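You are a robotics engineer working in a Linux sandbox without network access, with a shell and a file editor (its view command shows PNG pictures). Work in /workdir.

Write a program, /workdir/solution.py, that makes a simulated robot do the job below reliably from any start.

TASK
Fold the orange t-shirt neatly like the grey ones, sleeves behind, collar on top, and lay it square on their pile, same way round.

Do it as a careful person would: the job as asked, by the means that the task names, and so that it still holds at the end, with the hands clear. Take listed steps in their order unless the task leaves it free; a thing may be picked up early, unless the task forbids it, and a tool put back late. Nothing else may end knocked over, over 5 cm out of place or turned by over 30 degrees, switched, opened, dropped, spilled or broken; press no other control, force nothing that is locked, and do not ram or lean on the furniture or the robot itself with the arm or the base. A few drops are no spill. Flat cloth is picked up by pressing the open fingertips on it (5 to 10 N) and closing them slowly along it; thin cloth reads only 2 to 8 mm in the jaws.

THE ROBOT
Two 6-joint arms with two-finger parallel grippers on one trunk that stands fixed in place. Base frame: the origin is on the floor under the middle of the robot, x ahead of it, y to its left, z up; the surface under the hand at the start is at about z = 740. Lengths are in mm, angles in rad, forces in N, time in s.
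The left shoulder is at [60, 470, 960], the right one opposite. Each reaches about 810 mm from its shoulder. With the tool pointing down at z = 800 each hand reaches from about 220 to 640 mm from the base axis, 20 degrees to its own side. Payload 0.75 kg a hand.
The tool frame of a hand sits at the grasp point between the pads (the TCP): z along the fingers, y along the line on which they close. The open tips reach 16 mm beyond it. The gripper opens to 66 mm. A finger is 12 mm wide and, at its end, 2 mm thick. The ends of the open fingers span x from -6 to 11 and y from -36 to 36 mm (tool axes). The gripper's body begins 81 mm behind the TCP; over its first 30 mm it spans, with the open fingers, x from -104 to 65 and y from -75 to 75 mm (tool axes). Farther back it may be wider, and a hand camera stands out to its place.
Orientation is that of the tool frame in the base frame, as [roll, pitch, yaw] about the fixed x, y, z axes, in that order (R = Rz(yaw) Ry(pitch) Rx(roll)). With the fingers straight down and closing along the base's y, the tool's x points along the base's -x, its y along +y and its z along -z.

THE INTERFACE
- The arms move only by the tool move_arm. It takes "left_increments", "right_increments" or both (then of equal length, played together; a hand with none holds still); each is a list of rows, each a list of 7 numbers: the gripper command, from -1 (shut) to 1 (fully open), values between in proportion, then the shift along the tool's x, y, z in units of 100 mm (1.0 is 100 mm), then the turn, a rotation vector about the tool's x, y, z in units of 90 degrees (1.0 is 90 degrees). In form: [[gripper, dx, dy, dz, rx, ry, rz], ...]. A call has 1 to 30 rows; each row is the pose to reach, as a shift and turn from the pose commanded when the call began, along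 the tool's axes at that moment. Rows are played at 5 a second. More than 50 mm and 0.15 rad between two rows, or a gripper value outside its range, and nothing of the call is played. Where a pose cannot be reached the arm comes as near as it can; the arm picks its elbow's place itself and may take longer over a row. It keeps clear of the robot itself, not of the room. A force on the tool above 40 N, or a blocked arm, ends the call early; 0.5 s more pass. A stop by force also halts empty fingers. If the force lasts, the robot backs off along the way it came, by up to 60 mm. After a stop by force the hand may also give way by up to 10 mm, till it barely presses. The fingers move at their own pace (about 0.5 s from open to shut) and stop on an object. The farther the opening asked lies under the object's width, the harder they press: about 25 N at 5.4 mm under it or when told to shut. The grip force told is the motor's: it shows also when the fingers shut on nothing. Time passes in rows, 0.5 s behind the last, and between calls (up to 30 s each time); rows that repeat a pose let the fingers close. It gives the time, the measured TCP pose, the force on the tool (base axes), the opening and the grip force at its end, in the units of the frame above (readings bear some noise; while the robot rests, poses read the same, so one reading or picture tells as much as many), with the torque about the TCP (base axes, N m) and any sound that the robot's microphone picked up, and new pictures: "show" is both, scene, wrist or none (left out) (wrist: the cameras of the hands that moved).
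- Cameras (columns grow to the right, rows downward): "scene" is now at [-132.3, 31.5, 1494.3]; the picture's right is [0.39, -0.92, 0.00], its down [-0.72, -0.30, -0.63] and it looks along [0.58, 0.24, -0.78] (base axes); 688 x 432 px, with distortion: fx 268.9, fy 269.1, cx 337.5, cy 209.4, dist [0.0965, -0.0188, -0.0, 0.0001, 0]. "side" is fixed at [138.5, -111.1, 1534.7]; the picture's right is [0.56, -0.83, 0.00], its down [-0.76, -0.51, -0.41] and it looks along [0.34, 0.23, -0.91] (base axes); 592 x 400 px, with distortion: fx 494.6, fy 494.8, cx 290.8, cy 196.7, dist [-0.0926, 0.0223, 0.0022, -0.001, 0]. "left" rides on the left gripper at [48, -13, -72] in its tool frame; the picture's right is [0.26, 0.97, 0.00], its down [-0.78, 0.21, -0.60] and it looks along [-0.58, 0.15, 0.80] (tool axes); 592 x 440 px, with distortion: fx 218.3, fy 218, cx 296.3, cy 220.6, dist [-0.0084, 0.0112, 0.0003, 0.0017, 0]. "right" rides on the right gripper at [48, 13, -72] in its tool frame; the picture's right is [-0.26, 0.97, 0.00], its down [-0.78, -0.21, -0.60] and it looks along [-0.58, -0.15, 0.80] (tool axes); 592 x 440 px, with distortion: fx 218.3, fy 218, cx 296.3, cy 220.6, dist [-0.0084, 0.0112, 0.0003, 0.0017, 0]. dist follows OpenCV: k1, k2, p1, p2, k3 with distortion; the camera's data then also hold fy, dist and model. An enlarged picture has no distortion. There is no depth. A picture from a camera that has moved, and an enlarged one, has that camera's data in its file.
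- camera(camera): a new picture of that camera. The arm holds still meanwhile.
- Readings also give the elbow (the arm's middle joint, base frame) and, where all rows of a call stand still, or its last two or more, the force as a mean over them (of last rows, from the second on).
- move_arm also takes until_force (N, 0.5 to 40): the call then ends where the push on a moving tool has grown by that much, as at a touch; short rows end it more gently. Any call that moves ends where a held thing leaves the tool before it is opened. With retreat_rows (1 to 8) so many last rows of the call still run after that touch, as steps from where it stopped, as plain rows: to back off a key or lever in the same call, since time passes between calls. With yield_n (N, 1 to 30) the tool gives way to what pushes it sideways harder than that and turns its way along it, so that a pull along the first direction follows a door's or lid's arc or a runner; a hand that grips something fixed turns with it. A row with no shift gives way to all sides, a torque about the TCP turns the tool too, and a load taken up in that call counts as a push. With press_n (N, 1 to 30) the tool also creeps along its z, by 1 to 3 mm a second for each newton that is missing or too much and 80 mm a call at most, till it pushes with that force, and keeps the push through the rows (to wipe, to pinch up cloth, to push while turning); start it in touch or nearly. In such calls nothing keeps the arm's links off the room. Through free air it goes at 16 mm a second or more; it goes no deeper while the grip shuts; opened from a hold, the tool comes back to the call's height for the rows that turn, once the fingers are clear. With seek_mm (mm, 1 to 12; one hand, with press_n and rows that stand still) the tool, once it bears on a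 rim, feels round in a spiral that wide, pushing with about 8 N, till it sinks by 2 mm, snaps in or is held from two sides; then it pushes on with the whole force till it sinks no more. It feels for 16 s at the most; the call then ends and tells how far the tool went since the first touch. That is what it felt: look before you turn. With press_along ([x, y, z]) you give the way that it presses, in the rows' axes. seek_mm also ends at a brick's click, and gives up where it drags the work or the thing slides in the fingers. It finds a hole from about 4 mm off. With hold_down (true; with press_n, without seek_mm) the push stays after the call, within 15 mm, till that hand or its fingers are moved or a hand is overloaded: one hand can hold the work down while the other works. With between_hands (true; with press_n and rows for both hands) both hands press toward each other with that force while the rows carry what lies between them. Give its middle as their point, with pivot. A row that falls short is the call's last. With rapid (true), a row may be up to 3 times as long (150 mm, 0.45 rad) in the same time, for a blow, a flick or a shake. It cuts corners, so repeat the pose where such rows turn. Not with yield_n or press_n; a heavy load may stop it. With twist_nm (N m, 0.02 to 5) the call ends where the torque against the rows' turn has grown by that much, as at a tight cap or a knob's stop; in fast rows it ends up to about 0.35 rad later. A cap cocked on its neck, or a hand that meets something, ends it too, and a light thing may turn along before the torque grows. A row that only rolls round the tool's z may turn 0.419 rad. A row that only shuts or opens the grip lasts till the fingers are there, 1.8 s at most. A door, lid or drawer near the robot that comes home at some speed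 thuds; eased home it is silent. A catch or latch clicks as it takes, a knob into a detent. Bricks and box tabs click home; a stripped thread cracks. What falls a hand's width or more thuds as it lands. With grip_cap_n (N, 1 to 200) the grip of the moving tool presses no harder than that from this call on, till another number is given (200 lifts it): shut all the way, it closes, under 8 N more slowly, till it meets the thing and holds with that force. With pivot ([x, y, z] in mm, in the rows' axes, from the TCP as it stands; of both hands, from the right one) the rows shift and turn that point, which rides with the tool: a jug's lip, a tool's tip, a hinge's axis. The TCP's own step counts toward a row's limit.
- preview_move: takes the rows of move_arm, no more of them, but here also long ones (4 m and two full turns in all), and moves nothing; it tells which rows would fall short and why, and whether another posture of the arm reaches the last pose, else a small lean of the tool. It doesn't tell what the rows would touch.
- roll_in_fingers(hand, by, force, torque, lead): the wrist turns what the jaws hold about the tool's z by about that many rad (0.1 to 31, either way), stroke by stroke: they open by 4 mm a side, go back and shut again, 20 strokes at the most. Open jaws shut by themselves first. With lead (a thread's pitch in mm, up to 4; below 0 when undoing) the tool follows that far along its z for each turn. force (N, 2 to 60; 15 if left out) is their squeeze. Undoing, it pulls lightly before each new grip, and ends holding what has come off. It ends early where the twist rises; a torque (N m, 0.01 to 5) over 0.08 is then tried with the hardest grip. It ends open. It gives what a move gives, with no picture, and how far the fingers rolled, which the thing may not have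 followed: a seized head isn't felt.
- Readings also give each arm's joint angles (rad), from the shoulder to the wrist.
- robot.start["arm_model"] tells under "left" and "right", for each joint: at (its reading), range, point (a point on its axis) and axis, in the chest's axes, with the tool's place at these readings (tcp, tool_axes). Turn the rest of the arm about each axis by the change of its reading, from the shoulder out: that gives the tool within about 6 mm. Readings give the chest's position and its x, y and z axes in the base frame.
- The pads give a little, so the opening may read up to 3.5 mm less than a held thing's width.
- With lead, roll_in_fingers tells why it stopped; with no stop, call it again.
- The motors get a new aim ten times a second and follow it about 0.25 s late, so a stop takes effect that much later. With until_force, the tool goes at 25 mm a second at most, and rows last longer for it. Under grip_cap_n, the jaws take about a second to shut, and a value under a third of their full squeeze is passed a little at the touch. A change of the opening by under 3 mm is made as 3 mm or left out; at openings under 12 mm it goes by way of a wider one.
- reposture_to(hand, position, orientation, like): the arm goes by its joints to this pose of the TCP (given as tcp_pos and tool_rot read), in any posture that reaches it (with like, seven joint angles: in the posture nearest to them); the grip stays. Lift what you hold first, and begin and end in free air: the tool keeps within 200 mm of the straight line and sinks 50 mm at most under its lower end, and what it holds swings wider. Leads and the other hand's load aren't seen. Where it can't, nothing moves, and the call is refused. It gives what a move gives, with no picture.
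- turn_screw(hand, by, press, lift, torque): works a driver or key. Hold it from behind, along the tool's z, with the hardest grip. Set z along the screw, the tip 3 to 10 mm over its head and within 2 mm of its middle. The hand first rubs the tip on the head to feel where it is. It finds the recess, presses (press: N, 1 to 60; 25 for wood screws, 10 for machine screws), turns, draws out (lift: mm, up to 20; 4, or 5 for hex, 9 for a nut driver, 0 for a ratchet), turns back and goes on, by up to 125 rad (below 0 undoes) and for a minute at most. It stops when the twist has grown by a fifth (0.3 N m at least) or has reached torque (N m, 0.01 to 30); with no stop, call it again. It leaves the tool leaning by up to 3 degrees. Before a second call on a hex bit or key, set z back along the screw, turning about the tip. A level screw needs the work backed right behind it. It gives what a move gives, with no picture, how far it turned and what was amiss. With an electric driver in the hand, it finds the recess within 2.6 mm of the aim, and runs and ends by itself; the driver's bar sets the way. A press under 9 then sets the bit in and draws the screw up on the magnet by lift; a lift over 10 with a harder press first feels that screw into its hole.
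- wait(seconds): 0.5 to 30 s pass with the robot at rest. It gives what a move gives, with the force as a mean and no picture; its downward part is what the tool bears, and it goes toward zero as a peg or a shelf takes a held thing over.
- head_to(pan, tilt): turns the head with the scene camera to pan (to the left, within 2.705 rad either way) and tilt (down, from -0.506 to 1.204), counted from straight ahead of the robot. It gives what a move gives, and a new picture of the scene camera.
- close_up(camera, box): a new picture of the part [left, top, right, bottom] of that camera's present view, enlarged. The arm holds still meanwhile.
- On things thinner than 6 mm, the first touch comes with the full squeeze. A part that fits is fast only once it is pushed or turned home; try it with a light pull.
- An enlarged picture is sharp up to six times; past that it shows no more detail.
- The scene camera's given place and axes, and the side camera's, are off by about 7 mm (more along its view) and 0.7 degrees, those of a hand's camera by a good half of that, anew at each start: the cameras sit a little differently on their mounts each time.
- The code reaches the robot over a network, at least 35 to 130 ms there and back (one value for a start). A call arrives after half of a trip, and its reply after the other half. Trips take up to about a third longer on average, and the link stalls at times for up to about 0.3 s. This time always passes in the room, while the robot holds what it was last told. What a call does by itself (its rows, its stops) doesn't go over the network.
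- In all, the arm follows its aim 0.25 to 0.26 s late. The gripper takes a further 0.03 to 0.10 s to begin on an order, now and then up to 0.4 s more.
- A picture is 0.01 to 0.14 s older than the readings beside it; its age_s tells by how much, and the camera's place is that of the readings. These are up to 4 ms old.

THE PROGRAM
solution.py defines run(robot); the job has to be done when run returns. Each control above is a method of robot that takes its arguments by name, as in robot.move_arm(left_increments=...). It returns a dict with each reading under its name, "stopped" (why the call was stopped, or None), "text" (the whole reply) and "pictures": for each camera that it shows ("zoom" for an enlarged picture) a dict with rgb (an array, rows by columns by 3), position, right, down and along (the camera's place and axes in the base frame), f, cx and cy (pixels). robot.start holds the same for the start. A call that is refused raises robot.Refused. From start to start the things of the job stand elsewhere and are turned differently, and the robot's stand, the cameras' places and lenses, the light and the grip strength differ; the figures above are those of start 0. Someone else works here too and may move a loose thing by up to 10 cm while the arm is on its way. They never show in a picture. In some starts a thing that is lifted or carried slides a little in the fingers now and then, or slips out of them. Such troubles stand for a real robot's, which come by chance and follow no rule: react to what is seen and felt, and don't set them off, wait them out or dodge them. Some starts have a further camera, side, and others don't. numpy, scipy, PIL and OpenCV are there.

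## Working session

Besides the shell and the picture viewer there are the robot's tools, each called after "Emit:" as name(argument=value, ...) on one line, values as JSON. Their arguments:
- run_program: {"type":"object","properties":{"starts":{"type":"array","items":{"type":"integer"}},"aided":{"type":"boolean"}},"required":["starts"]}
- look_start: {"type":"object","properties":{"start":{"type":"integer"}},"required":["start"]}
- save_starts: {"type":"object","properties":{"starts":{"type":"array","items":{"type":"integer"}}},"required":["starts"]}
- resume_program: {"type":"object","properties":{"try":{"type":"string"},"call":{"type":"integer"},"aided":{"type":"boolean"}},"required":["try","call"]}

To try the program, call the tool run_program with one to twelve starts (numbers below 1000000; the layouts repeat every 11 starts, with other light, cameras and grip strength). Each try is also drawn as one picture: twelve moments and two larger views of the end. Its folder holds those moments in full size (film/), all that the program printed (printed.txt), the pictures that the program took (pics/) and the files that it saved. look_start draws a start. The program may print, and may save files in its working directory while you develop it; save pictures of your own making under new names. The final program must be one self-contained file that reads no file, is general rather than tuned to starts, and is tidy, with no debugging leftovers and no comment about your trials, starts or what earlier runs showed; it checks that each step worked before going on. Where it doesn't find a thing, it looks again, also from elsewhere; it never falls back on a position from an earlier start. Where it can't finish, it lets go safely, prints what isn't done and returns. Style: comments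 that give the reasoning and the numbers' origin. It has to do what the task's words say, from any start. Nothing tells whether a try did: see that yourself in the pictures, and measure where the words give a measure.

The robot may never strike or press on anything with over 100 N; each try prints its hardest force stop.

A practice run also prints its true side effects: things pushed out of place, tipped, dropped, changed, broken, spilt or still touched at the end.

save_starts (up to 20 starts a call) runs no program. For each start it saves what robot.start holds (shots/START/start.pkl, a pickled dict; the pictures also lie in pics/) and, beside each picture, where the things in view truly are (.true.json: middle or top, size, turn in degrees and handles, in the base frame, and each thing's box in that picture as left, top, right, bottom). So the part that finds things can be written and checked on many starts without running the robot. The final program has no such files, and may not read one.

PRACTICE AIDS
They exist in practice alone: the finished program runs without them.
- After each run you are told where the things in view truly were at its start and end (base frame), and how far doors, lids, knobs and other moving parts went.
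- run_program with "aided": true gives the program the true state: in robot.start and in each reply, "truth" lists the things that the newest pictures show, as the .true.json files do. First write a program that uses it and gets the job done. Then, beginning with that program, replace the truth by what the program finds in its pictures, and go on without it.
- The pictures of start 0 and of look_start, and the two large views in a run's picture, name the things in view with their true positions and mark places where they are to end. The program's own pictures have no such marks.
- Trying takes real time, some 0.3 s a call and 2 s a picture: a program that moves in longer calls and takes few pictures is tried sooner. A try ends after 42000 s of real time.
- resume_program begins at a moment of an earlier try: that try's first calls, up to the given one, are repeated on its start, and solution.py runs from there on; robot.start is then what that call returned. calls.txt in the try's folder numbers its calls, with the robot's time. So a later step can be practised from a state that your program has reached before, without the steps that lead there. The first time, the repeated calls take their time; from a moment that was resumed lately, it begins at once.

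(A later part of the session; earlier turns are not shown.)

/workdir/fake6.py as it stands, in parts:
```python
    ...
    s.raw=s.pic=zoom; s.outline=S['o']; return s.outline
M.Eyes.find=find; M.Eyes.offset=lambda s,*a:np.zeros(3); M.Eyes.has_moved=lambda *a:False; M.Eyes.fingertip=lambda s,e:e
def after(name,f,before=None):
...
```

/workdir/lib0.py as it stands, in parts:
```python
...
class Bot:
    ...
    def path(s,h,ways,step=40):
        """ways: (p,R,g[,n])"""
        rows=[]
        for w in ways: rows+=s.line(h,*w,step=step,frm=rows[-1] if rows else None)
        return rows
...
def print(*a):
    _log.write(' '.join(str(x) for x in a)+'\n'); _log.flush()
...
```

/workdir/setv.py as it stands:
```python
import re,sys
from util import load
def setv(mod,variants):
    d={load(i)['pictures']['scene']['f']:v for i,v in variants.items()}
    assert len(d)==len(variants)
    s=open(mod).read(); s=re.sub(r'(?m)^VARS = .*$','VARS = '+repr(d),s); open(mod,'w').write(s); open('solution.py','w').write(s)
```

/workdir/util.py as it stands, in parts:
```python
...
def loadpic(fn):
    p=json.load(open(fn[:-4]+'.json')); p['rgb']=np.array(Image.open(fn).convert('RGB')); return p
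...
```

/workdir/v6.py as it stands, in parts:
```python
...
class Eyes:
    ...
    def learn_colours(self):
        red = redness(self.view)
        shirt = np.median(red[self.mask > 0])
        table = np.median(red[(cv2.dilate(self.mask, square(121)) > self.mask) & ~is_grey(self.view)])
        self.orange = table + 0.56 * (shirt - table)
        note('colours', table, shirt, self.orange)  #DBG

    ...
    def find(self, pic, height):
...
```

```bash
cd /workdir; sed -i 's/^M.Eyes.find=find; /M.Eyes.find=find; M.Eyes.learn_colours=lambda s:None; /' fake6.py
python3 - <<'E'
from setv import setv
A=dict(vH=50,aT=172,xT=497,yT=48,aH=110); B=dict(vH=50,aT=160,xT=492,yT=45,aH=125)
setv('v6.py',{158:{},159:dict(dY=34),160:{},161:A,162:dict(A,dY=34),163:A,164:dict(A,dY=34),165:A,166:B,167:dict(B,dY=34),168:B,169:dict(B,dY=34)})
E
python3 fake6.py v6 158,159,160,161,162,163,164,165,166,167,168,169 2>&1 | tail -30; cat util.py; cat col.py
```

```text
158 164 ['STEEP left 61 [670.   48.9 771. ]', 'STEEP right 61 [677.5 -95.  771. ]', 'STEEP left 61 [670.   48.9 771. ]', '   edge 448 0 448 tips [395.  -0.] stop 395 rest [25.   1.3  0. ] grasp 56 0', 'STEEP left 61 [695.   50.2 771. ]', 'STEEP right 61 [702.5 -93.6 771. ]', 'STEEP left 61 [695.   50.2 771. ]', 'STEEP right 61 [702.5 -93.6 771. ]', 'STEEP left 61 [695.   50.2 772. ]', 'STEEP right 61 [702.5 -93.6 772. ]', 'STEEP left 61 [710.9  51.  772. ]', 'STEEP right 61 [718.5 -92.8 772. ]', 'STEEP left 61 [726.9  51.8 772. ]', 'STEEP right 61 [734.5 -92.  772. ]', 'STEEP left 61 [726.9  51.8 772. ]', 'STEEP right 61 [734.5 -92.  772. ]', 'STEEP left 61 [745.4  54.5 799.9]', 'STEEP right 61 [ 742.8 -101.2  791.3]', 'STEEP left 61 [791.7  61.2 837.1]', 'STEEP right 61 [ 763.7 -124.2  807.2]', 'STEEP left 61 [726.9  51.8 772.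 ]', 'STEEP right 61 [734.5 -92.  772. ]', 'STEEP left 61 [726.9  51.8 772. ]', 'STEEP right 61 [734.5 -92.  772. ]', 'STEEP left 61 [729.2  52.2 775.5]', 'STEEP right 61 [735.5 -93.1 774.4]', 'STEEP left 61 [731.5  52.5 779. ]', 'STEEP right 61 [736.5 -94.3 776.8]', 'STEEP left 61 [733.9  52.8 782.5]', 'STEEP right 61 [737.6 -95.4 779.3]', 'STEEP left 61 [736.2  53.2 785.9]', 'STEEP right 61 [738.6 -96.6 781.7]', 'STEEP left 61 [738.5  53.5 789.4]', 'STEEP right 61 [739.7 -97.7 784.1]', 'STEEP left 61 [740.8  53.8 792.9]', 'STEEP right 61 [740.7 -98.9 786.5]', 'STEEP left 61 [743.1  54.2 796.4]', 'STEEP right 61 [ 741.8 -100.   788.9]', 'STEEP left 61 [745.4  54.5 799.9]', 'STEEP right 61 [ 742.8 -101.2  791.3]', 'STEEP left 61 [751.2  55.3 804.5]', 'STEEP right 61 [ 745.4 -104.1  793.3]', 'STEEP left 61 [757.   56.2 809.2]', 'STEEP right 61 [ 748.  -106.9  795.3]', 'STEEP left 61 [762.8  57.  813.9]', 'STEEP right 61 [ 750.6 -109.8  797.3]', 'STEEP left 61 [768.5  57.8 818.5]', 'STEEP right 61 [ 753.2 -112.7  799.3]', 'STEEP left 61 [774.3  58.7 823.2]', 'STEEP right 61 [ 755.9 -115.6  801.2]', 'STEEP left 61 [780.1  59.5 827.8]', 'STEEP right 61 [ 758.5 -118.5  803.2]', 'STEEP left 61 [785.9  60.4 832.5]', 'STEEP right 61 [ 761.1 -121.3  805.2]', 'STEEP left 61 [791.7  61.2 837.1]', 'STEEP right 61 [ 763.7 -124.2  807.2]']
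159 164 ['STEEP left 61 [670.   48.9 771. ]', 'STEEP right 61 [677.5 -95.  771. ]', 'STEEP left 61 [670.   48.9 771. ]', '   edge 448 0 448 tips [395.  -0.] stop 395 rest [25.   1.3  0. ] grasp 56 0', 'STEEP left 61 [695.   50.2 771. ]', 'STEEP right 61 [702.5 -93.6 771. ]', 'STEEP left 61 [695.   50.2 771. ]', 'STEEP right 61 [702.5 -93.6 771. ]', 'STEEP left 61 [695.   50.2 772. ]', 'STEEP right 61 [702.5 -93.6 772. ]', 'STEEP left 61 [710.9  51.  772. ]', 'STEEP right 61 [718.5 -92.8 772. ]', 'STEEP left 61 [726.9  51.8 772. ]', 'STEEP right 61 [734.5 -92.  772. ]', 'STEEP left 61 [726.9  51.8 772. ]', 'STEEP right 61 [734.5 -92.  772. ]', 'STEEP left 61 [745.4  54.5 799.9]', 'STEEP right 61 [ 742.8 -101.2  791.3]', 'STEEP left 61 [791.7  61.2 837.1]', 'STEEP right 61 [ 763.7 -124.2  807.2]', 'STEEP left 61 [726.9  51.8 772. ]', 'STEEP right 61 [734.5 -92.  772. ]', 'STEEP left 61 [726.9  51.8 772. ]', 'STEEP right 61 [734.5 -92.  772. ]', 'STEEP left 61 [729.2  52.2 775.5]', 'STEEP right 61 [735.5 -93.1 774.4]', 'STEEP left 61 [731.5  52.5 779. ]', 'STEEP right 61 [736.5 -94.3 776.8]', 'STEEP left 61 [733.9  52.8 782.5]', 'STEEP right 61 [737.6 -95.4 779.3]', 'STEEP left 61 [736.2  53.2 785.9]', 'STEEP right 61 [738.6 -96.6 781.7]', 'STEEP left 61 [738.5  53.5 789.4]', 'STEEP right 61 [739.7 -97.7 784.1]', 'STEEP left 61 [740.8  53.8 792.9]', 'STEEP right 61 [740.7 -98.9 786.5]', 'STEEP left 61 [743.1  54.2 796.4]', 'STEEP right 61 [ 741.8 -100.   788.9]', 'STEEP left 61 [745.4  54.5 799.9]', 'STEEP right 61 [ 742.8 -101.2  791.3]', 'STEEP left 61 [751.2  55.3 804.5]', 'STEEP right 61 [ 745.4 -104.1  793.3]', 'STEEP left 61 [757.   56.2 809.2]', 'STEEP right 61 [ 748.  -106.9  795.3]', 'STEEP left 61 [762.8  57.  813.9]', 'STEEP right 61 [ 750.6 -109.8  797.3]', 'STEEP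 left 61 [768.5  57.8 818.5]', 'STEEP right 61 [ 753.2 -112.7  799.3]', 'STEEP left 61 [774.3  58.7 823.2]', 'STEEP right 61 [ 755.9 -115.6  801.2]', 'STEEP left 61 [780.1  59.5 827.8]', 'STEEP right 61 [ 758.5 -118.5  803.2]', 'STEEP left 61 [785.9  60.4 832.5]', 'STEEP right 61 [ 761.1 -121.3  805.2]', 'STEEP left 61 [791.7  61.2 837.1]', 'STEEP right 61 [ 763.7 -124.2  807.2]']
160 165 ['STEEP left 61 [670.   48.9 771. ]', 'STEEP right 61 [677.5 -95.  771. ]', 'STEEP left 61 [670.   48.9 771. ]', '   edge 448 0 448 tips [395.  -0.] stop 395 rest [25.   1.3  0. ] grasp 56 0', 'STEEP left 61 [695.   50.2 771. ]', 'STEEP right 61 [702.5 -93.6 771. ]', 'STEEP left 61 [695.   50.2 771. ]', 'STEEP right 61 [702.5 -93.6 771. ]', 'STEEP left 61 [695.   50.2 772. ]', 'STEEP right 61 [702.5 -93.6 772. ]', 'STEEP left 61 [710.9  51.  772. ]', 'STEEP right 61 [718.5 -92.8 772. ]', 'STEEP left 61 [726.9  51.8 772. ]', 'STEEP right 61 [734.5 -92.  772. ]', 'STEEP left 61 [726.9  51.8 772. ]', 'STEEP right 61 [734.5 -92.  772. ]', 'STEEP left 61 [745.4  54.5 799.9]', 'STEEP right 61 [ 742.8 -101.2  791.3]', 'STEEP left 61 [791.7  61.2 837.1]', 'STEEP right 61 [ 763.7 -124.2  807.2]', 'STEEP left 61 [726.9  51.8 772. ]', 'STEEP right 61 [734.5 -92.  772. ]', 'STEEP left 61 [726.9  51.8 772. ]', 'STEEP right 61 [734.5 -92.  772. ]', 'STEEP left 61 [729.2  52.2 775.5]', 'STEEP right 61 [735.5 -93.1 774.4]', 'STEEP left 61 [731.5  52.5 779. ]', 'STEEP right 61 [736.5 -94.3 776.8]', 'STEEP left 61 [733.9  52.8 782.5]', 'STEEP right 61 [737.6 -95.4 779.3]', 'STEEP left 61 [736.2  53.2 785.9]', 'STEEP right 61 [738.6 -96.6 781.7]', 'STEEP left 61 [738.5  53.5 789.4]', 'STEEP right 61 [739.7 -97.7 784.1]', 'STEEP left 61 [740.8  53.8 792.9]', 'STEEP right 61 [740.7 -98.9 786.5]', 'STEEP left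 61 [743.1  54.2 796.4]', 'STEEP right 61 [ 741.8 -100.   788.9]', 'STEEP left 61 [745.4  54.5 799.9]', 'STEEP right 61 [ 742.8 -101.2  791.3]', 'STEEP left 61 [751.2  55.3 804.5]', 'STEEP right 61 [ 745.4 -104.1  793.3]', 'STEEP left 61 [757.   56.2 809.2]', 'STEEP right 61 [ 748.  -106.9  795.3]', 'STEEP left 61 [762.8  57.  813.9]', 'STEEP right 61 [ 750.6 -109.8  797.3]', 'STEEP left 61 [768.5  57.8 818.5]', 'STEEP right 61 [ 753.2 -112.7  799.3]', 'STEEP left 61 [774.3  58.7 823.2]', 'STEEP right 61 [ 755.9 -115.6  801.2]', 'STEEP left 61 [780.1  59.5 827.8]', 'STEEP right 61 [ 758.5 -118.5  803.2]', 'STEEP left 61 [785.9  60.4 832.5]', 'STEEP right 61 [ 761.1 -121.3  805.2]', 'STEEP left 61 [791.7  61.2 837.1]', 'STEEP right 61 [ 763.7 -124.2  807.2]']
161 164 ['STEEP right 61 [635.2   3.8 821. ]', 'STEEP right 61 [679.2  13.1 771. ]', 'STEEP right 61 [679.2  13.1 771. ]', '   edge 448 0 448 tips [395.  -0.] stop 395 rest [24.5  5.2  0. ] grasp 56 0', 'STEEP right 61 [703.7  18.3 771. ]', 'STEEP right 61 [703.7  18.3 771. ]', 'STEEP right 61 [703.7  18.3 772. ]', 'STEEP right 61 [719.3  21.7 772. ]', 'STEEP right 61 [735.  25. 772.]', 'STEEP right 61 [735.  25. 772.]', 'STEEP right 61 [752.6  23.2 797.6]', 'STEEP right 61 [796.5  18.8 829.2]', 'STEEP right 61 [735.  25. 772.]', 'STEEP right 61 [735.  25. 772.]', 'STEEP right 61 [737.2  24.8 775.2]', 'STEEP right 61 [739.4  24.5 778.4]', 'STEEP right 61 [741.6  24.3 781.6]', 'STEEP right 61 [743.8  24.1 784.8]', 'STEEP right 61 [746.   23.9 788. ]', 'STEEP right 61 [748.2  23.6 791.2]', 'STEEP right 61 [750.4  23.4 794.4]', 'STEEP right 61 [752.6  23.2 797.6]', 'STEEP right 61 [758.1  22.7 801.6]', 'STEEP right 61 [763.5  22.1 805.5]', 'STEEP right 61 [769.   21.5 809.4]', 'STEEP right 61 [774.5  21.  813.4]', 'STEEP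 right 61 [780.   20.4 817.3]', 'STEEP right 61 [785.5  19.9 821.3]', 'STEEP right 61 [791.   19.3 825.2]', 'STEEP right 61 [796.5  18.8 829.2]']
162 164 ['STEEP right 61 [635.2   3.8 821. ]', 'STEEP right 61 [679.2  13.1 771. ]', 'STEEP right 61 [679.2  13.1 771. ]', '   edge 448 0 448 tips [395.   0.] stop 395 rest [24.5  5.2  0. ] grasp 56 0', 'STEEP right 61 [703.7  18.3 771. ]', 'STEEP right 61 [703.7  18.3 771. ]', 'STEEP right 61 [703.7  18.3 772. ]', 'STEEP right 61 [719.3  21.7 772. ]', 'STEEP right 61 [735.  25. 772.]', 'STEEP right 61 [735.  25. 772.]', 'STEEP right 61 [752.6  23.2 797.6]', 'STEEP right 61 [796.5  18.8 829.2]', 'STEEP right 61 [735.  25. 772.]', 'STEEP right 61 [735.  25. 772.]', 'STEEP right 61 [737.2  24.8 775.2]', 'STEEP right 61 [739.4  24.5 778.4]', 'STEEP right 61 [741.6  24.3 781.6]', 'STEEP right 61 [743.8  24.1 784.8]', 'STEEP right 61 [746.   23.9 788. ]', 'STEEP right 61 [748.2  23.6 791.2]', 'STEEP right 61 [750.4  23.4 794.4]', 'STEEP right 61 [752.6  23.2 797.6]', 'STEEP right 61 [758.1  22.7 801.6]', 'STEEP right 61 [763.5  22.1 805.5]', 'STEEP right 61 [769.   21.5 809.4]', 'STEEP right 61 [774.5  21.  813.4]', 'STEEP right 61 [780.   20.4 817.3]', 'STEEP right 61 [785.5  19.9 821.3]', 'STEEP right 61 [791.   19.3 825.2]', 'STEEP right 61 [796.5  18.8 829.2]']
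163 162 ['STEEP left 61 [672.6  11.9 771. ]', 'STEEP left 61 [672.6  11.9 771. ]', '   edge 448 0 448 tips [395.  -0.] stop 395 rest [24.9 -1.7  0. ] grasp 56 0', 'STEEP left 61 [697.5  10.2 771. ]', 'STEEP left 61 [697.5  10.2 771. ]', 'STEEP left 61 [697.5  10.2 772. ]', 'STEEP left 61 [713.5   9.  772. ]', 'STEEP right 61 [ 703.5 -134.6  772. ]', 'STEEP left 61 [729.5   7.9 772. ]', 'STEEP right 61 [ 719.4 -135.7  772. ]', 'STEEP left 61 [729.5   7.9 772. ]', 'STEEP right 61 [ 719.4 -135.7  772. ]', 'STEEP left 61 [747.7  10.  798.9]', 'STEEP right 61 [ 713.3 -153.   815. ]', 'STEEP left 61 [793.1  15.2 833.8]', 'STEEP right 61 [ 697.8 -196.2  889.9]', 'STEEP left 61 [729.5   7.9 772. ]', 'STEEP right 61 [ 719.4 -135.7  772. ]', 'STEEP left 61 [729.5   7.9 772. ]', 'STEEP right 61 [ 719.4 -135.7  772. ]', 'STEEP left 61 [731.7   8.2 775.4]', 'STEEP right 61 [ 718.7 -137.9  777.4]', 'STEEP left 61 [734.    8.4 778.7]', 'STEEP right 61 [ 717.9 -140.   782.7]', 'STEEP left 61 [736.3   8.7 782.1]', 'STEEP right 61 [ 717.1 -142.2  788.1]', 'STEEP left 61 [738.6   9.  785.5]', 'STEEP right 61 [ 716.3 -144.4  793.5]', 'STEEP left 61 [740.8   9.2 788.8]', 'STEEP right 61 [ 715.6 -146.5  798.9]', 'STEEP left 61 [743.1   9.5 792.2]', 'STEEP right 61 [ 714.8 -148.7  804.2]', 'STEEP left 61 [745.4   9.7 795.6]', 'STEEP right 61 [ 714.  -150.8  809.6]', 'STEEP left 61 [747.7  10.  798.9]', 'STEEP right 61 [ 713.3 -153.   815. ]', 'STEEP left 61 [753.3  10.7 803.3]', 'STEEP right 61 [ 711.3 -158.4  824.3]', 'STEEP left 61 [759.   11.3 807.7]', 'STEEP right 61 [ 709.4 -163.8  833.7]', 'STEEP left 61 [764.7  12.  812. ]', 'STEEP right 61 [ 707.5 -169.2  843.1]', 'STEEP left 61 [770.4  12.6 816.4]', 'STEEP right 61 [ 705.5 -174.6  852.4]', 'STEEP left 61 [776.1  13.3 820.7]', 'STEEP right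 61 [ 703.6 -180.   861.8]', 'STEEP left 61 [781.8  13.9 825.1]', 'STEEP right 58 [ 701.7 -185.4  871.1]', 'STEEP left 61 [787.4  14.6 829.4]', 'STEEP left 61 [793.1  15.2 833.8]']
164 163 ['STEEP left 61 [672.6  11.9 771. ]', 'STEEP left 61 [672.6  11.9 771. ]', '   edge 448 0 448 tips [395.  -0.] stop 395 rest [24.9 -1.7  0. ] grasp 56 0', 'STEEP left 61 [697.5  10.2 771. ]', 'STEEP left 61 [697.5  10.2 771. ]', 'STEEP left 61 [697.5  10.2 772. ]', 'STEEP left 61 [713.5   9.  772. ]', 'STEEP right 61 [ 703.5 -134.6  772. ]', 'STEEP left 61 [729.5   7.9 772. ]', 'STEEP right 61 [ 719.4 -135.7  772. ]', 'STEEP left 61 [729.5   7.9 772. ]', 'STEEP right 61 [ 719.4 -135.7  772. ]', 'STEEP left 61 [747.7  10.  798.9]', 'STEEP right 61 [ 713.3 -153.   815. ]', 'STEEP left 61 [793.1  15.2 833.8]', 'STEEP right 61 [ 697.8 -196.2  889.9]', 'STEEP left 61 [729.5   7.9 772. ]', 'STEEP right 61 [ 719.4 -135.7  772. ]', 'STEEP left 61 [729.5   7.9 772. ]', 'STEEP right 61 [ 719.4 -135.7  772. ]', 'STEEP left 61 [731.7   8.2 775.4]', 'STEEP right 61 [ 718.7 -137.9  777.4]', 'STEEP left 61 [734.    8.4 778.7]', 'STEEP right 61 [ 717.9 -140.   782.7]', 'STEEP left 61 [736.3   8.7 782.1]', 'STEEP right 61 [ 717.1 -142.2  788.1]', 'STEEP left 61 [738.6   9.  785.5]', 'STEEP right 61 [ 716.3 -144.4  793.5]', 'STEEP left 61 [740.8   9.2 788.8]', 'STEEP right 61 [ 715.6 -146.5  798.9]', 'STEEP left 61 [743.1   9.5 792.2]', 'STEEP right 61 [ 714.8 -148.7  804.2]', 'STEEP left 61 [745.4   9.7 795.6]', 'STEEP right 61 [ 714.  -150.8  809.6]', 'STEEP left 61 [747.7  10.  798.9]', 'STEEP right 61 [ 713.3 -153.   815. ]', 'STEEP left 61 [753.3  10.7 803.3]', 'STEEP right 61 [ 711.3 -158.4  824.3]', 'STEEP left 61 [759.   11.3 807.7]', 'STEEP right 61 [ 709.4 -163.8  833.7]', 'STEEP left 61 [764.7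  12.  812. ]', 'STEEP right 61 [ 707.5 -169.2  843.1]', 'STEEP left 61 [770.4  12.6 816.4]', 'STEEP right 61 [ 705.5 -174.6  852.4]', 'STEEP left 61 [776.1  13.3 820.7]', 'STEEP right 61 [ 703.6 -180.   861.8]', 'STEEP left 61 [781.8  13.9 825.1]', 'STEEP right 58 [ 701.7 -185.4  871.1]', 'STEEP left 61 [787.4  14.6 829.4]', 'STEEP left 61 [793.1  15.2 833.8]']
165 162 ['STEEP left 61 [672.6  11.9 771. ]', 'STEEP left 61 [672.6  11.9 771. ]', '   edge 448 0 448 tips [395.   0.] stop 395 rest [24.9 -1.7  0. ] grasp 56 0', 'STEEP left 61 [697.5  10.2 771. ]', 'STEEP left 61 [697.5  10.2 771. ]', 'STEEP left 61 [697.5  10.2 772. ]', 'STEEP left 61 [713.5   9.  772. ]', 'STEEP right 61 [ 703.5 -134.6  772. ]', 'STEEP left 61 [729.5   7.9 772. ]', 'STEEP right 61 [ 719.4 -135.7  772. ]', 'STEEP left 61 [729.5   7.9 772. ]', 'STEEP right 61 [ 719.4 -135.7  772. ]', 'STEEP left 61 [747.7  10.  798.9]', 'STEEP right 61 [ 713.3 -153.   815. ]', 'STEEP left 61 [793.1  15.2 833.8]', 'STEEP right 61 [ 697.8 -196.2  889.9]', 'STEEP left 61 [729.5   7.9 772. ]', 'STEEP right 61 [ 719.4 -135.7  772. ]', 'STEEP left 61 [729.5   7.9 772. ]', 'STEEP right 61 [ 719.4 -135.7  772. ]', 'STEEP left 61 [731.7   8.2 775.4]', 'STEEP right 61 [ 718.7 -137.9  777.4]', 'STEEP left 61 [734.    8.4 778.7]', 'STEEP right 61 [ 717.9 -140.   782.7]', 'STEEP left 61 [736.3   8.7 782.1]', 'STEEP right 61 [ 717.1 -142.2  788.1]', 'STEEP left 61 [738.6   9.  785.5]', 'STEEP right 61 [ 716.3 -144.4  793.5]', 'STEEP left 61 [740.8   9.2 788.8]', 'STEEP right 61 [ 715.6 -146.5  798.9]', 'STEEP left 61 [743.1   9.5 792.2]', 'STEEP right 61 [ 714.8 -148.7  804.2]', 'STEEP left 61 [745.4   9.7 795.6]', 'STEEP right 61 [ 714.  -150.8  809.6]', 'STEEP left 61 [747.7  10.  798.9]', 'STEEP right 61 [ 713.3 -153.   815.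 ]', 'STEEP left 61 [753.3  10.7 803.3]', 'STEEP right 61 [ 711.3 -158.4  824.3]', 'STEEP left 61 [759.   11.3 807.7]', 'STEEP right 61 [ 709.4 -163.8  833.7]', 'STEEP left 61 [764.7  12.  812. ]', 'STEEP right 61 [ 707.5 -169.2  843.1]', 'STEEP left 61 [770.4  12.6 816.4]', 'STEEP right 61 [ 705.5 -174.6  852.4]', 'STEEP left 61 [776.1  13.3 820.7]', 'STEEP right 61 [ 703.6 -180.   861.8]', 'STEEP left 61 [781.8  13.9 825.1]', 'STEEP right 58 [ 701.7 -185.4  871.1]', 'STEEP left 61 [787.4  14.6 829.4]', 'STEEP left 61 [793.1  15.2 833.8]']
166 163 ['STEEP left 61 [633.  -10.5 821. ]', 'STEEP left 61 [676.2 -22.9 771. ]', 'STEEP left 61 [676.2 -22.9 771. ]', '   edge 448 0 448 tips [395.  -0.] stop 395 rest [24.  -6.9  0. ] grasp 56 0', 'STEEP left 61 [700.3 -29.8 771. ]', 'STEEP left 61 [700.3 -29.8 771. ]', 'STEEP left 61 [700.3 -29.8 772. ]', 'STEEP left 61 [715.6 -34.2 772. ]', 'STEEP left 61 [731.  -38.6 772. ]', 'STEEP left 61 [731.  -38.6 772. ]', 'STEEP left 61 [748.3 -37.1 797. ]', 'STEEP left 61 [791.4 -33.2 827. ]', 'STEEP left 61 [731.  -38.6 772. ]', 'STEEP left 61 [731.  -38.6 772. ]', 'STEEP left 61 [733.2 -38.4 775.1]', 'STEEP left 61 [735.3 -38.2 778.2]', 'STEEP left 61 [737.5 -38.1 781.4]', 'STEEP left 61 [739.6 -37.9 784.5]', 'STEEP left 61 [741.8 -37.7 787.6]', 'STEEP left 61 [743.9 -37.5 790.7]', 'STEEP left 61 [746.1 -37.3 793.9]', 'STEEP left 61 [748.3 -37.1 797. ]', 'STEEP left 61 [753.6 -36.6 800.7]', 'STEEP left 61 [759.  -36.1 804.5]', 'STEEP left 61 [764.4 -35.6 808.2]', 'STEEP left 61 [769.8 -35.2 812. ]', 'STEEP left 61 [775.2 -34.7 815.7]', 'STEEP left 61 [780.6 -34.2 819.5]', 'STEEP left 61 [786.  -33.7 823.2]', 'STEEP left 61 [791.4 -33.2 827. ]']
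167 164 ['STEEP right 61 [636.4  30.5 821. ]', 'STEEP right 61 [677.5  48.8 771. ]', 'STEEP right 61 [677.5  48.8 771. ]', '   edge 448 0 448 tips [395.  -0.] stop 395 rest [22.8 10.2  0. ] grasp 56 0', 'STEEP right 61 [700.3  58.9 771. ]', 'STEEP right 61 [700.3  58.9 771. ]', 'STEEP right 61 [700.3  58.9 772. ]', 'STEEP right 61 [715.   65.5 772. ]', 'STEEP right 61 [729.6  72.  772. ]', 'STEEP right 61 [729.6  72.  772. ]', 'STEEP right 61 [746.1  71.  795.8]', 'STEEP right 61 [787.4  68.4 822.7]', 'STEEP right 61 [729.6  72.  772. ]', 'STEEP right 61 [729.6  72.  772. ]', 'STEEP right 61 [731.6  71.8 775. ]', 'STEEP right 61 [733.7  71.7 777.9]', 'STEEP right 61 [735.8  71.6 780.9]', 'STEEP right 61 [737.8  71.5 783.9]', 'STEEP right 61 [739.9  71.3 786.9]', 'STEEP right 61 [742.   71.2 789.8]', 'STEEP right 61 [744.   71.1 792.8]', 'STEEP right 61 [746.1  71.  795.8]', 'STEEP right 61 [751.3  70.6 799.1]', 'STEEP right 61 [756.4  70.3 802.5]', 'STEEP right 61 [761.6  70.  805.9]', 'STEEP right 61 [766.7  69.7 809.2]', 'STEEP right 61 [771.9  69.4 812.6]', 'STEEP right 61 [777.1  69.1 816. ]', 'STEEP right 61 [782.2  68.7 819.3]', 'STEEP right 61 [787.4  68.4 822.7]']
168 162 ['STEEP left 61 [633.  -10.5 821. ]', 'STEEP left 61 [676.2 -22.9 771. ]', 'STEEP left 61 [676.2 -22.9 771. ]', '   edge 448 0 448 tips [395.   0.] stop 395 rest [24.  -6.9  0. ] grasp 56 0', 'STEEP left 61 [700.3 -29.8 771. ]', 'STEEP left 61 [700.3 -29.8 771. ]', 'STEEP left 61 [700.3 -29.8 772. ]', 'STEEP left 61 [715.6 -34.2 772. ]', 'STEEP left 61 [731.  -38.6 772. ]', 'STEEP left 61 [731.  -38.6 772. ]', 'STEEP left 61 [748.3 -37.1 797. ]', 'STEEP left 61 [791.4 -33.2 827. ]', 'STEEP left 61 [731.  -38.6 772. ]', 'STEEP left 61 [731.  -38.6 772. ]', 'STEEP left 61 [733.2 -38.4 775.1]', 'STEEP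 left 61 [735.3 -38.2 778.2]', 'STEEP left 61 [737.5 -38.1 781.4]', 'STEEP left 61 [739.6 -37.9 784.5]', 'STEEP left 61 [741.8 -37.7 787.6]', 'STEEP left 61 [743.9 -37.5 790.7]', 'STEEP left 61 [746.1 -37.3 793.9]', 'STEEP left 61 [748.3 -37.1 797. ]', 'STEEP left 61 [753.6 -36.6 800.7]', 'STEEP left 61 [759.  -36.1 804.5]', 'STEEP left 61 [764.4 -35.6 808.2]', 'STEEP left 61 [769.8 -35.2 812. ]', 'STEEP left 61 [775.2 -34.7 815.7]', 'STEEP left 61 [780.6 -34.2 819.5]', 'STEEP left 61 [786.  -33.7 823.2]', 'STEEP left 61 [791.4 -33.2 827. ]']
169 164 ['STEEP left 61 [633.  -10.5 821. ]', 'STEEP left 61 [676.2 -22.9 771. ]', 'STEEP left 61 [676.2 -22.9 771. ]', '   edge 448 0 448 tips [395.  -0.] stop 395 rest [24.  -6.9  0. ] grasp 56 0', 'STEEP left 61 [700.3 -29.8 771. ]', 'STEEP left 61 [700.3 -29.8 771. ]', 'STEEP left 61 [700.3 -29.8 772. ]', 'STEEP left 61 [715.6 -34.2 772. ]', 'STEEP left 61 [731.  -38.6 772. ]', 'STEEP left 61 [731.  -38.6 772. ]', 'STEEP left 61 [748.3 -37.1 797. ]', 'STEEP left 61 [791.4 -33.2 827. ]', 'STEEP left 61 [731.  -38.6 772. ]', 'STEEP left 61 [731.  -38.6 772. ]', 'STEEP left 61 [733.2 -38.4 775.1]', 'STEEP left 61 [735.3 -38.2 778.2]', 'STEEP left 61 [737.5 -38.1 781.4]', 'STEEP left 61 [739.6 -37.9 784.5]', 'STEEP left 61 [741.8 -37.7 787.6]', 'STEEP left 61 [743.9 -37.5 790.7]', 'STEEP left 61 [746.1 -37.3 793.9]', 'STEEP left 61 [748.3 -37.1 797. ]', 'STEEP left 61 [753.6 -36.6 800.7]', 'STEEP left 61 [759.  -36.1 804.5]', 'STEEP left 61 [764.4 -35.6 808.2]', 'STEEP left 61 [769.8 -35.2 812. ]', 'STEEP left 61 [775.2 -34.7 815.7]', 'STEEP left 61 [780.6 -34.2 819.5]', 'STEEP left 61 [786.  -33.7 823.2]', 'STEEP left 61 [791.4 -33.2 827. ]']
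import pickle, json, numpy as np, cv2
from PIL import Image
def load(i): return pickle.load(open(f'/workdir/shots/{i}/start.pkl','rb'))
def truth(i): return json.load(open(f'/workdir/shots/{i}/pics/000_scene.true.json'))['things']
def mont(ims,cols,fn,w=None):
    if w: ims=[cv2.resize(a,(w,int(a.shape[0]*w/a.shape[1])),interpolation=cv2.INTER_AREA if w<a.shape[1] else cv2.INTER_CUBIC) for a in ims]
    H=max(a.shape[0] for a in ims); W=max(a.shape[1] for a in ims)
    rows=(len(ims)+cols-1)//cols
    o=np.zeros((H*rows,W*cols,3),np.uint8)
    for k,a in enumerate(ims):
        o[k//cols*H:k//cols*H+a.shape[0],k%cols*W:k%cols*W+a.shape[1]]=a
    Image.fromarray(o).save(fn)
def project(p,P):
    P=np.asarray(P,float); d=P-np.asarray(p['position'])
    z=d@np.asarray(p['along']); x=d@np.asarray(p['right'])/z; y=d@np.asarray(p['down'])/z
    if p.get('dist') is not None:
        k1,k2,p1,p2,k3=p['dist']; r2=x*x+y*y; k=1+k1*r2+k2*r2*r2+k3*r2**3
        x,y=x*k+2*p1*x*y+p2*(r2+2*x*x), y*k+p1*(r2+2*y*y)+2*p2*x*y
    return np.stack([p['f']*x+p['cx'],p.get('fy',p['f'])*y+p['cy']],-1),z
def topdown(p,z=742,x0=100,x1=800,y0=-400,y1=650,s=1.0,grid=True):
    xs=np.arange(x1,x0,-1/s); ys=np.arange(y1,y0,-1/s)
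    X,Y=np.meshgrid(xs,ys,indexing='ij')
    uv,d=project(p,np.stack([X,Y,np.full_like(X,z)],-1))
    uv[d<=0]=-10
    o=cv2.remap(p['rgb'],uv[...,0].astype(np.float32),uv[...,1].astype(np.float32),cv2.INTER_CUBIC)
    if grid:
        for x in range(int(np.ceil(x0/100))*100,int(x1),100):
            r=int((x1-x)*s); o[min(r,o.shape[0]-1),::4]=(0,255,255); cv2.putText(o,str(x),(2,r-2),0,0.4,(0,0,255),1)
        for y in range(int(np.ceil(y0/100))*100,int(y1),100):
            c=int((y1-y)*s); o[::4,min(c,o.shape[1]-1)]=(0,255,255); cv2.putText(o,str(y),(c+2,12),0,0.4,(0,0,255),1)
    return o
def loadpic(fn):
    p=json.load(open(fn[:-4]+'.json')); p['rgb']=np.array(Image.open(fn).convert('RGB')); return p
import glob
def pics(run,cam): return sorted(glob.glob(f'/workdir/runs/{run}/pics/*_{cam}.png'))
def lab(a,t):
    a=np.ascontiguousarray(a); cv2.putText(a,t,(4,a.shape[0]-6),0,0.6,(255,255,255),3); cv2.putText(a,t,(4,a.shape[0]-6),0,0.6,(0,0,160),1); return a
import sys,os
os.chdir('/workdir/tmp'); sys.path.insert(0,'/workdir')
from util import *
import v6 as M
R=[]
for d in sorted(glob.glob('/workdir/runs/01[1467]_start*')):
    Z=sorted(glob.glob(d+'/pics/*_zoom.png'))
    if len(Z)<4: continue
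    v=M.top_view(loadpic(Z[1]),3); red=(v[...,0]-v[...,1])/np.maximum(v[...,0],10)
    e=M.Eyes.__new__(M.Eyes); e.along=np.zeros(3); e.aside=np.zeros(3); e.find(loadpic(Z[1]),3)
    sh=cv2.erode(e.mask,M.square(9))>0
    tb=np.zeros_like(sh); tb[150:740,150:780]=1; tb&=cv2.dilate(e.mask,M.square(15))==0; tb&=~M.is_grey(v)
    v2=M.top_view(loadpic(Z[2]),3); red2=(v2[...,0]-v2[...,1])/np.maximum(v2[...,0],10)
    lo=[]
    for z in Z[3:]:
        w=M.top_view(loadpic(z),3); e.find(loadpic(z),3); r=(w[...,0]-w[...,1])/np.maximum(w[...,0],10); m=(cv2.erode(e.mask,M.square(9))>0)&(w[...,0]>60)
        if m.sum()>20000: lo.append(np.percentile(r[m],1))
    R.append((np.median(red[tb]),np.percentile(red2[tb&(v2[...,0]>35)],99.8),np.min(lo+[1]),np.percentile(red[sh],0.5),np.median(red[sh]),d[-3:]))
for r in sorted(R)[::3]+sorted(R)[-2:]: print(np.round(r[:5],2).tolist(),r[5])
```

```bash
cd /workdir; cat > col2.py <<'E'
import sys,os
os.chdir('/workdir/tmp'); sys.path.insert(0,'/workdir')
from util import *
import v6 as M
M.note=lambda *a:None
for d in sorted(glob.glob('/workdir/runs/01[67]_start*')):
    Z=sorted(glob.glob(d+'/pics/*_zoom.png'))
    e=M.Eyes.__new__(M.Eyes); e.along=np.zeros(3); e.aside=np.zeros(3); e.orange=.36; e.find(loadpic(Z[0]),3); a=e.mask.sum()
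    e.learn_colours(); e.find(loadpic(Z[0]),3); print(d[-3:],round(e.orange,2),a,e.mask.sum(),end=' | ')
E
python3 col2.py
```

```text
134 0.39 163284 162601 | 135 0.33 154210 155146 | 136 0.34 147568 148090 | 137 0.3 151926 153753 | 138 0.35 152962 153290 | 139 0.31 138800 140259 | 140 0.33 156904 157618 | 141 0.38 161478 161003 | 142 0.31 159453 160760 | 143 0.35 156431 156800 | 144 0.39 153758 153045 | 145 0.39 153107 152448 | 146 0.34 147550 148200 | 147 0.34 150123 150664 | 148 0.31 147388 148880 | 149 0.36 161871 161752 | 150 0.32 147396 148448 | 151 0.36 155668 155581 | 152 0.36 152012 152064 | 153 0.35 155303 155441 | 154 0.34 151122 151865 | 155 0.4 151448 150481 | 156 0.34 157066 157793 | 157 0.3 147833 149657 | 
```

Emit:
run_program(starts=[158,159,160,161,162,163,164,165,166,167,168,169], aided=true)

```text
start 158: the program ran to its end; ended at 182 s after 120 calls; force stops 0; side effects: none; picture: runs/019_start158/film.png
truly, at the start (base frame, mm): orange t-shirt middle [418.0, 38.0, 742.0], its own corners (two of the hem, then the upper outer ends) [[190.0, -133.0, 742.0], [183.0, 200.0, 742.0], [528.0, 293.0, 743.0], [538.0, -212.0, 743.0]], the middle of its top edge [621.0, 42.0, 742.0], 100% lying open; folded grey t-shirt middle [373.0, 429.0, 771.0], turned -87.0 degrees; folded grey t-shirt middle [384.0, 435.0, 750.0], turned -90.0 degrees
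truly, at the end (base frame, mm): orange t-shirt middle [358.0, 426.0, 795.0], its own corners (two of the hem, then the upper outer ends) [[453.0, 448.0, 790.0], [468.0, 394.0, 798.0], [366.0, 431.0, 786.0], [374.0, 387.0, 795.0]], the middle of its top edge [448.0, 435.0, 792.0], 28% lying open; folded grey t-shirt middle [373.0, 429.0, 771.0], turned -87.0 degrees; folded grey t-shirt middle [384.0, 435.0, 750.0], turned -90.0 degrees

start 159: the program ran to its end; ended at 176 s after 114 calls; force stops 0; side effects: none; picture: runs/019_start159/film.png
truly, at the start (base frame, mm): orange t-shirt middle [428.0, 31.0, 742.0], its own corners (two of the hem, then the upper outer ends) [[187.0, -121.0, 742.0], [208.0, 211.0, 742.0], [558.0, 275.0, 743.0], [527.0, -228.0, 743.0]], the middle of its top edge [631.0, 18.0, 742.0], 100% lying open; folded grey t-shirt middle [336.0, 409.0, 771.0], turned -91.0 degrees; folded grey t-shirt middle [346.0, 410.0, 750.0], turned -94.0 degrees
truly, at the end (base frame, mm): orange t-shirt middle [308.0, 406.0, 793.0], its own corners (two of the hem, then the upper outer ends) [[433.0, 465.0, 794.0], [439.0, 341.0, 808.0], [290.0, 440.0, 786.0], [285.0, 374.0, 798.0]], the middle of its top edge [389.0, 385.0, 787.0], 32% lying open; folded grey t-shirt middle [336.0, 409.0, 771.0], turned -91.0 degrees; folded grey t-shirt middle [346.0, 410.0, 750.0], turned -94.0 degrees

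start 160: the program ran to its end; ended at 175 s after 108 calls; force stops 0; side effects: none; picture: runs/019_start160/film.png
truly, at the start (base frame, mm): orange t-shirt middle [444.0, 75.0, 742.0], its own corners (two of the hem, then the upper outer ends) [[204.0, -80.0, 742.0], [221.0, 253.0, 742.0], [572.0, 321.0, 743.0], [546.0, -183.0, 743.0]], the middle of its top edge [647.0, 64.0, 742.0], 100% lying open; folded grey t-shirt middle [385.0, 475.0, 771.0], turned -89.0 degrees; folded grey t-shirt middle [395.0, 479.0, 750.0], turned -91.0 degrees
truly, at the end (base frame, mm): orange t-shirt middle [357.0, 479.0, 793.0], its own corners (two of the hem, then the upper outer ends) [[488.0, 520.0, 798.0], [492.0, 463.0, 796.0], [351.0, 525.0, 789.0], [351.0, 450.0, 803.0]], the middle of its top edge [432.0, 471.0, 792.0], 30% lying open; folded grey t-shirt middle [385.0, 475.0, 771.0], turned -89.0 degrees; folded grey t-shirt middle [395.0, 479.0, 750.0], turned -91.0 degrees

start 161: the program ran to its end; ended at 194 s after 123 calls; force stops 0; side effects: none; picture: runs/019_start161/film.png
truly, at the start (base frame, mm): orange t-shirt middle [418.0, -24.0, 742.0], its own corners (two of the hem, then the upper outer ends) [[184.0, -187.0, 742.0], [189.0, 146.0, 742.0], [537.0, 226.0, 743.0], [529.0, -278.0, 743.0]], the middle of its top edge [621.0, -27.0, 742.0], 100% lying open; folded grey t-shirt middle [342.0, 379.0, 771.0], turned -87.0 degrees; folded grey t-shirt middle [353.0, 384.0, 750.0], turned -90.0 degrees
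truly, at the end (base frame, mm): orange t-shirt middle [321.0, 382.0, 793.0], its own corners (two of the hem, then the upper outer ends) [[466.0, 417.0, 787.0], [446.0, 346.0, 799.0], [294.0, 405.0, 800.0], [289.0, 377.0, 787.0]], the middle of its top edge [391.0, 413.0, 791.0], 32% lying open; folded grey t-shirt middle [341.0, 379.0, 771.0], turned -87.0 degrees; folded grey t-shirt middle [352.0, 384.0, 750.0], turned -90.0 degrees

start 162: the program ran to its end; ended at 175 s after 109 calls; force stops 0; side effects: none; picture: runs/019_start162/film.png
truly, at the start (base frame, mm): orange t-shirt middle [455.0, -37.0, 742.0], its own corners (two of the hem, then the upper outer ends) [[223.0, -202.0, 742.0], [225.0, 131.0, 742.0], [572.0, 215.0, 743.0], [568.0, -290.0, 743.0]], the middle of its top edge [658.0, -38.0, 742.0], 100% lying open; folded grey t-shirt middle [345.0, 372.0, 771.0], turned -86.0 degrees; folded grey t-shirt middle [357.0, 378.0, 750.0], turned -89.0 degrees
truly, at the end (base frame, mm): orange t-shirt middle [316.0, 370.0, 793.0], its own corners (two of the hem, then the upper outer ends) [[438.0, 410.0, 797.0], [450.0, 351.0, 797.0], [320.0, 394.0, 798.0], [299.0, 363.0, 790.0]], the middle of its top edge [388.0, 360.0, 788.0], 31% lying open; folded grey t-shirt middle [345.0, 372.0, 771.0], turned -86.0 degrees; folded grey t-shirt middle [357.0, 378.0, 750.0], turned -89.0 degrees

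start 163: the program ran to its end; ended at 179 s after 108 calls; force stops 0; side effects: none; picture: runs/019_start163/film.png
truly, at the start (base frame, mm): orange t-shirt middle [486.0, 80.0, 742.0], its own corners (two of the hem, then the upper outer ends) [[262.0, -96.0, 742.0], [247.0, 237.0, 742.0], [590.0, 338.0, 743.0], [612.0, -167.0, 743.0]], the middle of its top edge [689.0, 89.0, 742.0], 100% lying open; folded grey t-shirt middle [361.0, 460.0, 771.0], turned -86.0 degrees; folded grey t-shirt middle [374.0, 466.0, 750.0], turned -89.0 degrees
truly, at the end (base frame, mm): orange t-shirt middle [346.0, 462.0, 794.0], its own corners (two of the hem, then the upper outer ends) [[453.0, 488.0, 791.0], [459.0, 453.0, 792.0], [337.0, 484.0, 788.0], [346.0, 433.0, 795.0]], the middle of its top edge [439.0, 465.0, 794.0], 27% lying open; folded grey t-shirt middle [361.0, 460.0, 771.0], turned -86.0 degrees; folded grey t-shirt middle [374.0, 466.0, 750.0], turned -89.0 degrees

start 164: the program ran to its end; ended at 188 s after 114 calls; force stops 0; side effects: none; picture: runs/019_start164/film.png
truly, at the start (base frame, mm): orange t-shirt middle [440.0, -12.0, 742.0], its own corners (two of the hem, then the upper outer ends) [[205.0, -174.0, 742.0], [212.0, 159.0, 742.0], [560.0, 238.0, 743.0], [550.0, -267.0, 743.0]], the middle of its top edge [643.0, -16.0, 742.0], 100% lying open; folded grey t-shirt middle [335.0, 375.0, 771.0], turned -89.0 degrees; folded grey t-shirt middle [345.0, 379.0, 750.0], turned -91.0 degrees
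truly, at the end (base frame, mm): orange t-shirt middle [303.0, 373.0, 794.0], its own corners (two of the hem, then the upper outer ends) [[439.0, 392.0, 797.0], [434.0, 315.0, 797.0], [282.0, 408.0, 810.0], [256.0, 436.0, 795.0]], the middle of its top edge [377.0, 377.0, 787.0], 31% lying open; folded grey t-shirt middle [335.0, 375.0, 771.0], turned -89.0 degrees; folded grey t-shirt middle [345.0, 379.0, 750.0], turned -91.0 degrees

start 165: the program ran to its end; ended at 179 s after 110 calls; force stops 0; side effects: none; picture: runs/019_start165/film.png
truly, at the start (base frame, mm): orange t-shirt middle [443.0, 36.0, 742.0], its own corners (two of the hem, then the upper outer ends) [[205.0, -121.0, 742.0], [218.0, 211.0, 742.0], [568.0, 283.0, 743.0], [548.0, -221.0, 743.0]], the middle of its top edge [646.0, 28.0, 742.0], 100% lying open; folded grey t-shirt middle [369.0, 414.0, 771.0], turned -87.0 degrees; folded grey t-shirt middle [380.0, 419.0, 750.0], turned -90.0 degrees
truly, at the end (base frame, mm): orange t-shirt middle [343.0, 409.0, 794.0], its own corners (two of the hem, then the upper outer ends) [[466.0, 454.0, 790.0], [470.0, 409.0, 792.0], [331.0, 430.0, 793.0], [349.0, 372.0, 796.0]], the middle of its top edge [418.0, 425.0, 787.0], 29% lying open; folded grey t-shirt middle [369.0, 414.0, 771.0], turned -87.0 degrees; folded grey t-shirt middle [380.0, 419.0, 750.0], turned -90.0 degrees

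start 166: the program ran to its end; ended at 182 s after 108 calls; force stops 0; side effects: none; picture: runs/019_start166/film.png
truly, at the start (base frame, mm): orange t-shirt middle [436.0, 63.0, 742.0], its own corners (two of the hem, then the upper outer ends) [[223.0, -126.0, 742.0], [189.0, 205.0, 742.0], [525.0, 325.0, 743.0], [576.0, -177.0, 743.0]], the middle of its top edge [638.0, 83.0, 742.0], 100% lying open; folded grey t-shirt middle [364.0, 461.0, 771.0], turned -87.0 degrees; folded grey t-shirt middle [375.0, 467.0, 750.0], turned -90.0 degrees
truly, at the end (base frame, mm): orange t-shirt middle [328.0, 461.0, 792.0], its own corners (two of the hem, then the upper outer ends) [[470.0, 498.0, 798.0], [483.0, 430.0, 794.0], [283.0, 461.0, 786.0], [300.0, 417.0, 796.0]], the middle of its top edge [383.0, 435.0, 795.0], 34% lying open; folded grey t-shirt middle [364.0, 461.0, 771.0], turned -87.0 degrees; folded grey t-shirt middle [375.0, 467.0, 750.0], turned -90.0 degrees

start 167: the program ran to its end; ended at 191 s after 122 calls; force stops 0; side effects: none; picture: runs/019_start167/film.png
truly, at the start (base frame, mm): orange t-shirt middle [445.0, -40.0, 742.0], its own corners (two of the hem, then the upper outer ends) [[223.0, -219.0, 742.0], [205.0, 114.0, 742.0], [546.0, 219.0, 743.0], [574.0, -285.0, 743.0]], the middle of its top edge [648.0, -28.0, 742.0], 100% lying open; folded grey t-shirt middle [362.0, 358.0, 771.0], turned -88.0 degrees; folded grey t-shirt middle [373.0, 363.0, 750.0], turned -90.0 degrees
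truly, at the end (base frame, mm): orange t-shirt middle [348.0, 360.0, 794.0], its own corners (two of the hem, then the upper outer ends) [[457.0, 397.0, 800.0], [466.0, 336.0, 791.0], [346.0, 384.0, 793.0], [313.0, 396.0, 790.0]], the middle of its top edge [438.0, 376.0, 787.0], 29% lying open; folded grey t-shirt middle [362.0, 358.0, 771.0], turned -88.0 degrees; folded grey t-shirt middle [373.0, 363.0, 750.0], turned -90.0 degrees

start 168: the program ran to its end; ended at 174 s after 112 calls; force stops 0; side effects: none; picture: runs/019_start168/film.png
truly, at the start (base frame, mm): orange t-shirt middle [428.0, 32.0, 742.0], its own corners (two of the hem, then the upper outer ends) [[190.0, -124.0, 742.0], [204.0, 208.0, 742.0], [554.0, 279.0, 743.0], [532.0, -225.0, 743.0]], the middle of its top edge [631.0, 23.0, 742.0], 100% lying open; folded grey t-shirt middle [332.0, 424.0, 771.0], turned -89.0 degrees; folded grey t-shirt middle [342.0, 427.0, 750.0], turned -92.0 degrees
truly, at the end (base frame, mm): orange t-shirt middle [318.0, 423.0, 794.0], its own corners (two of the hem, then the upper outer ends) [[441.0, 460.0, 788.0], [444.0, 415.0, 794.0], [312.0, 448.0, 786.0], [289.0, 417.0, 793.0]], the middle of its top edge [395.0, 436.0, 797.0], 30% lying open; folded grey t-shirt middle [332.0, 424.0, 771.0], turned -89.0 degrees; folded grey t-shirt middle [342.0, 427.0, 750.0], turned -92.0 degrees

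start 169: the program ran to its end; ended at 179 s after 113 calls; force stops 0; side effects: none; picture: runs/019_start169/film.png
truly, at the start (base frame, mm): orange t-shirt middle [418.0, 38.0, 742.0], its own corners (two of the hem, then the upper outer ends) [[190.0, -133.0, 742.0], [183.0, 200.0, 742.0], [528.0, 293.0, 743.0], [538.0, -212.0, 743.0]], the middle of its top edge [621.0, 42.0, 742.0], 100% lying open; folded grey t-shirt middle [373.0, 429.0, 771.0], turned -87.0 degrees; folded grey t-shirt middle [384.0, 435.0, 750.0], turned -90.0 degrees
truly, at the end (base frame, mm): orange t-shirt middle [349.0, 415.0, 794.0], its own corners (two of the hem, then the upper outer ends) [[460.0, 441.0, 798.0], [477.0, 411.0, 798.0], [315.0, 362.0, 791.0], [347.0, 399.0, 792.0]], the middle of its top edge [427.0, 407.0, 802.0], 30% lying open; folded grey t-shirt middle [373.0, 429.0, 771.0], turned -87.0 degrees; folded grey t-shirt middle [384.0, 435.0, 750.0], turned -90.0 degrees
```

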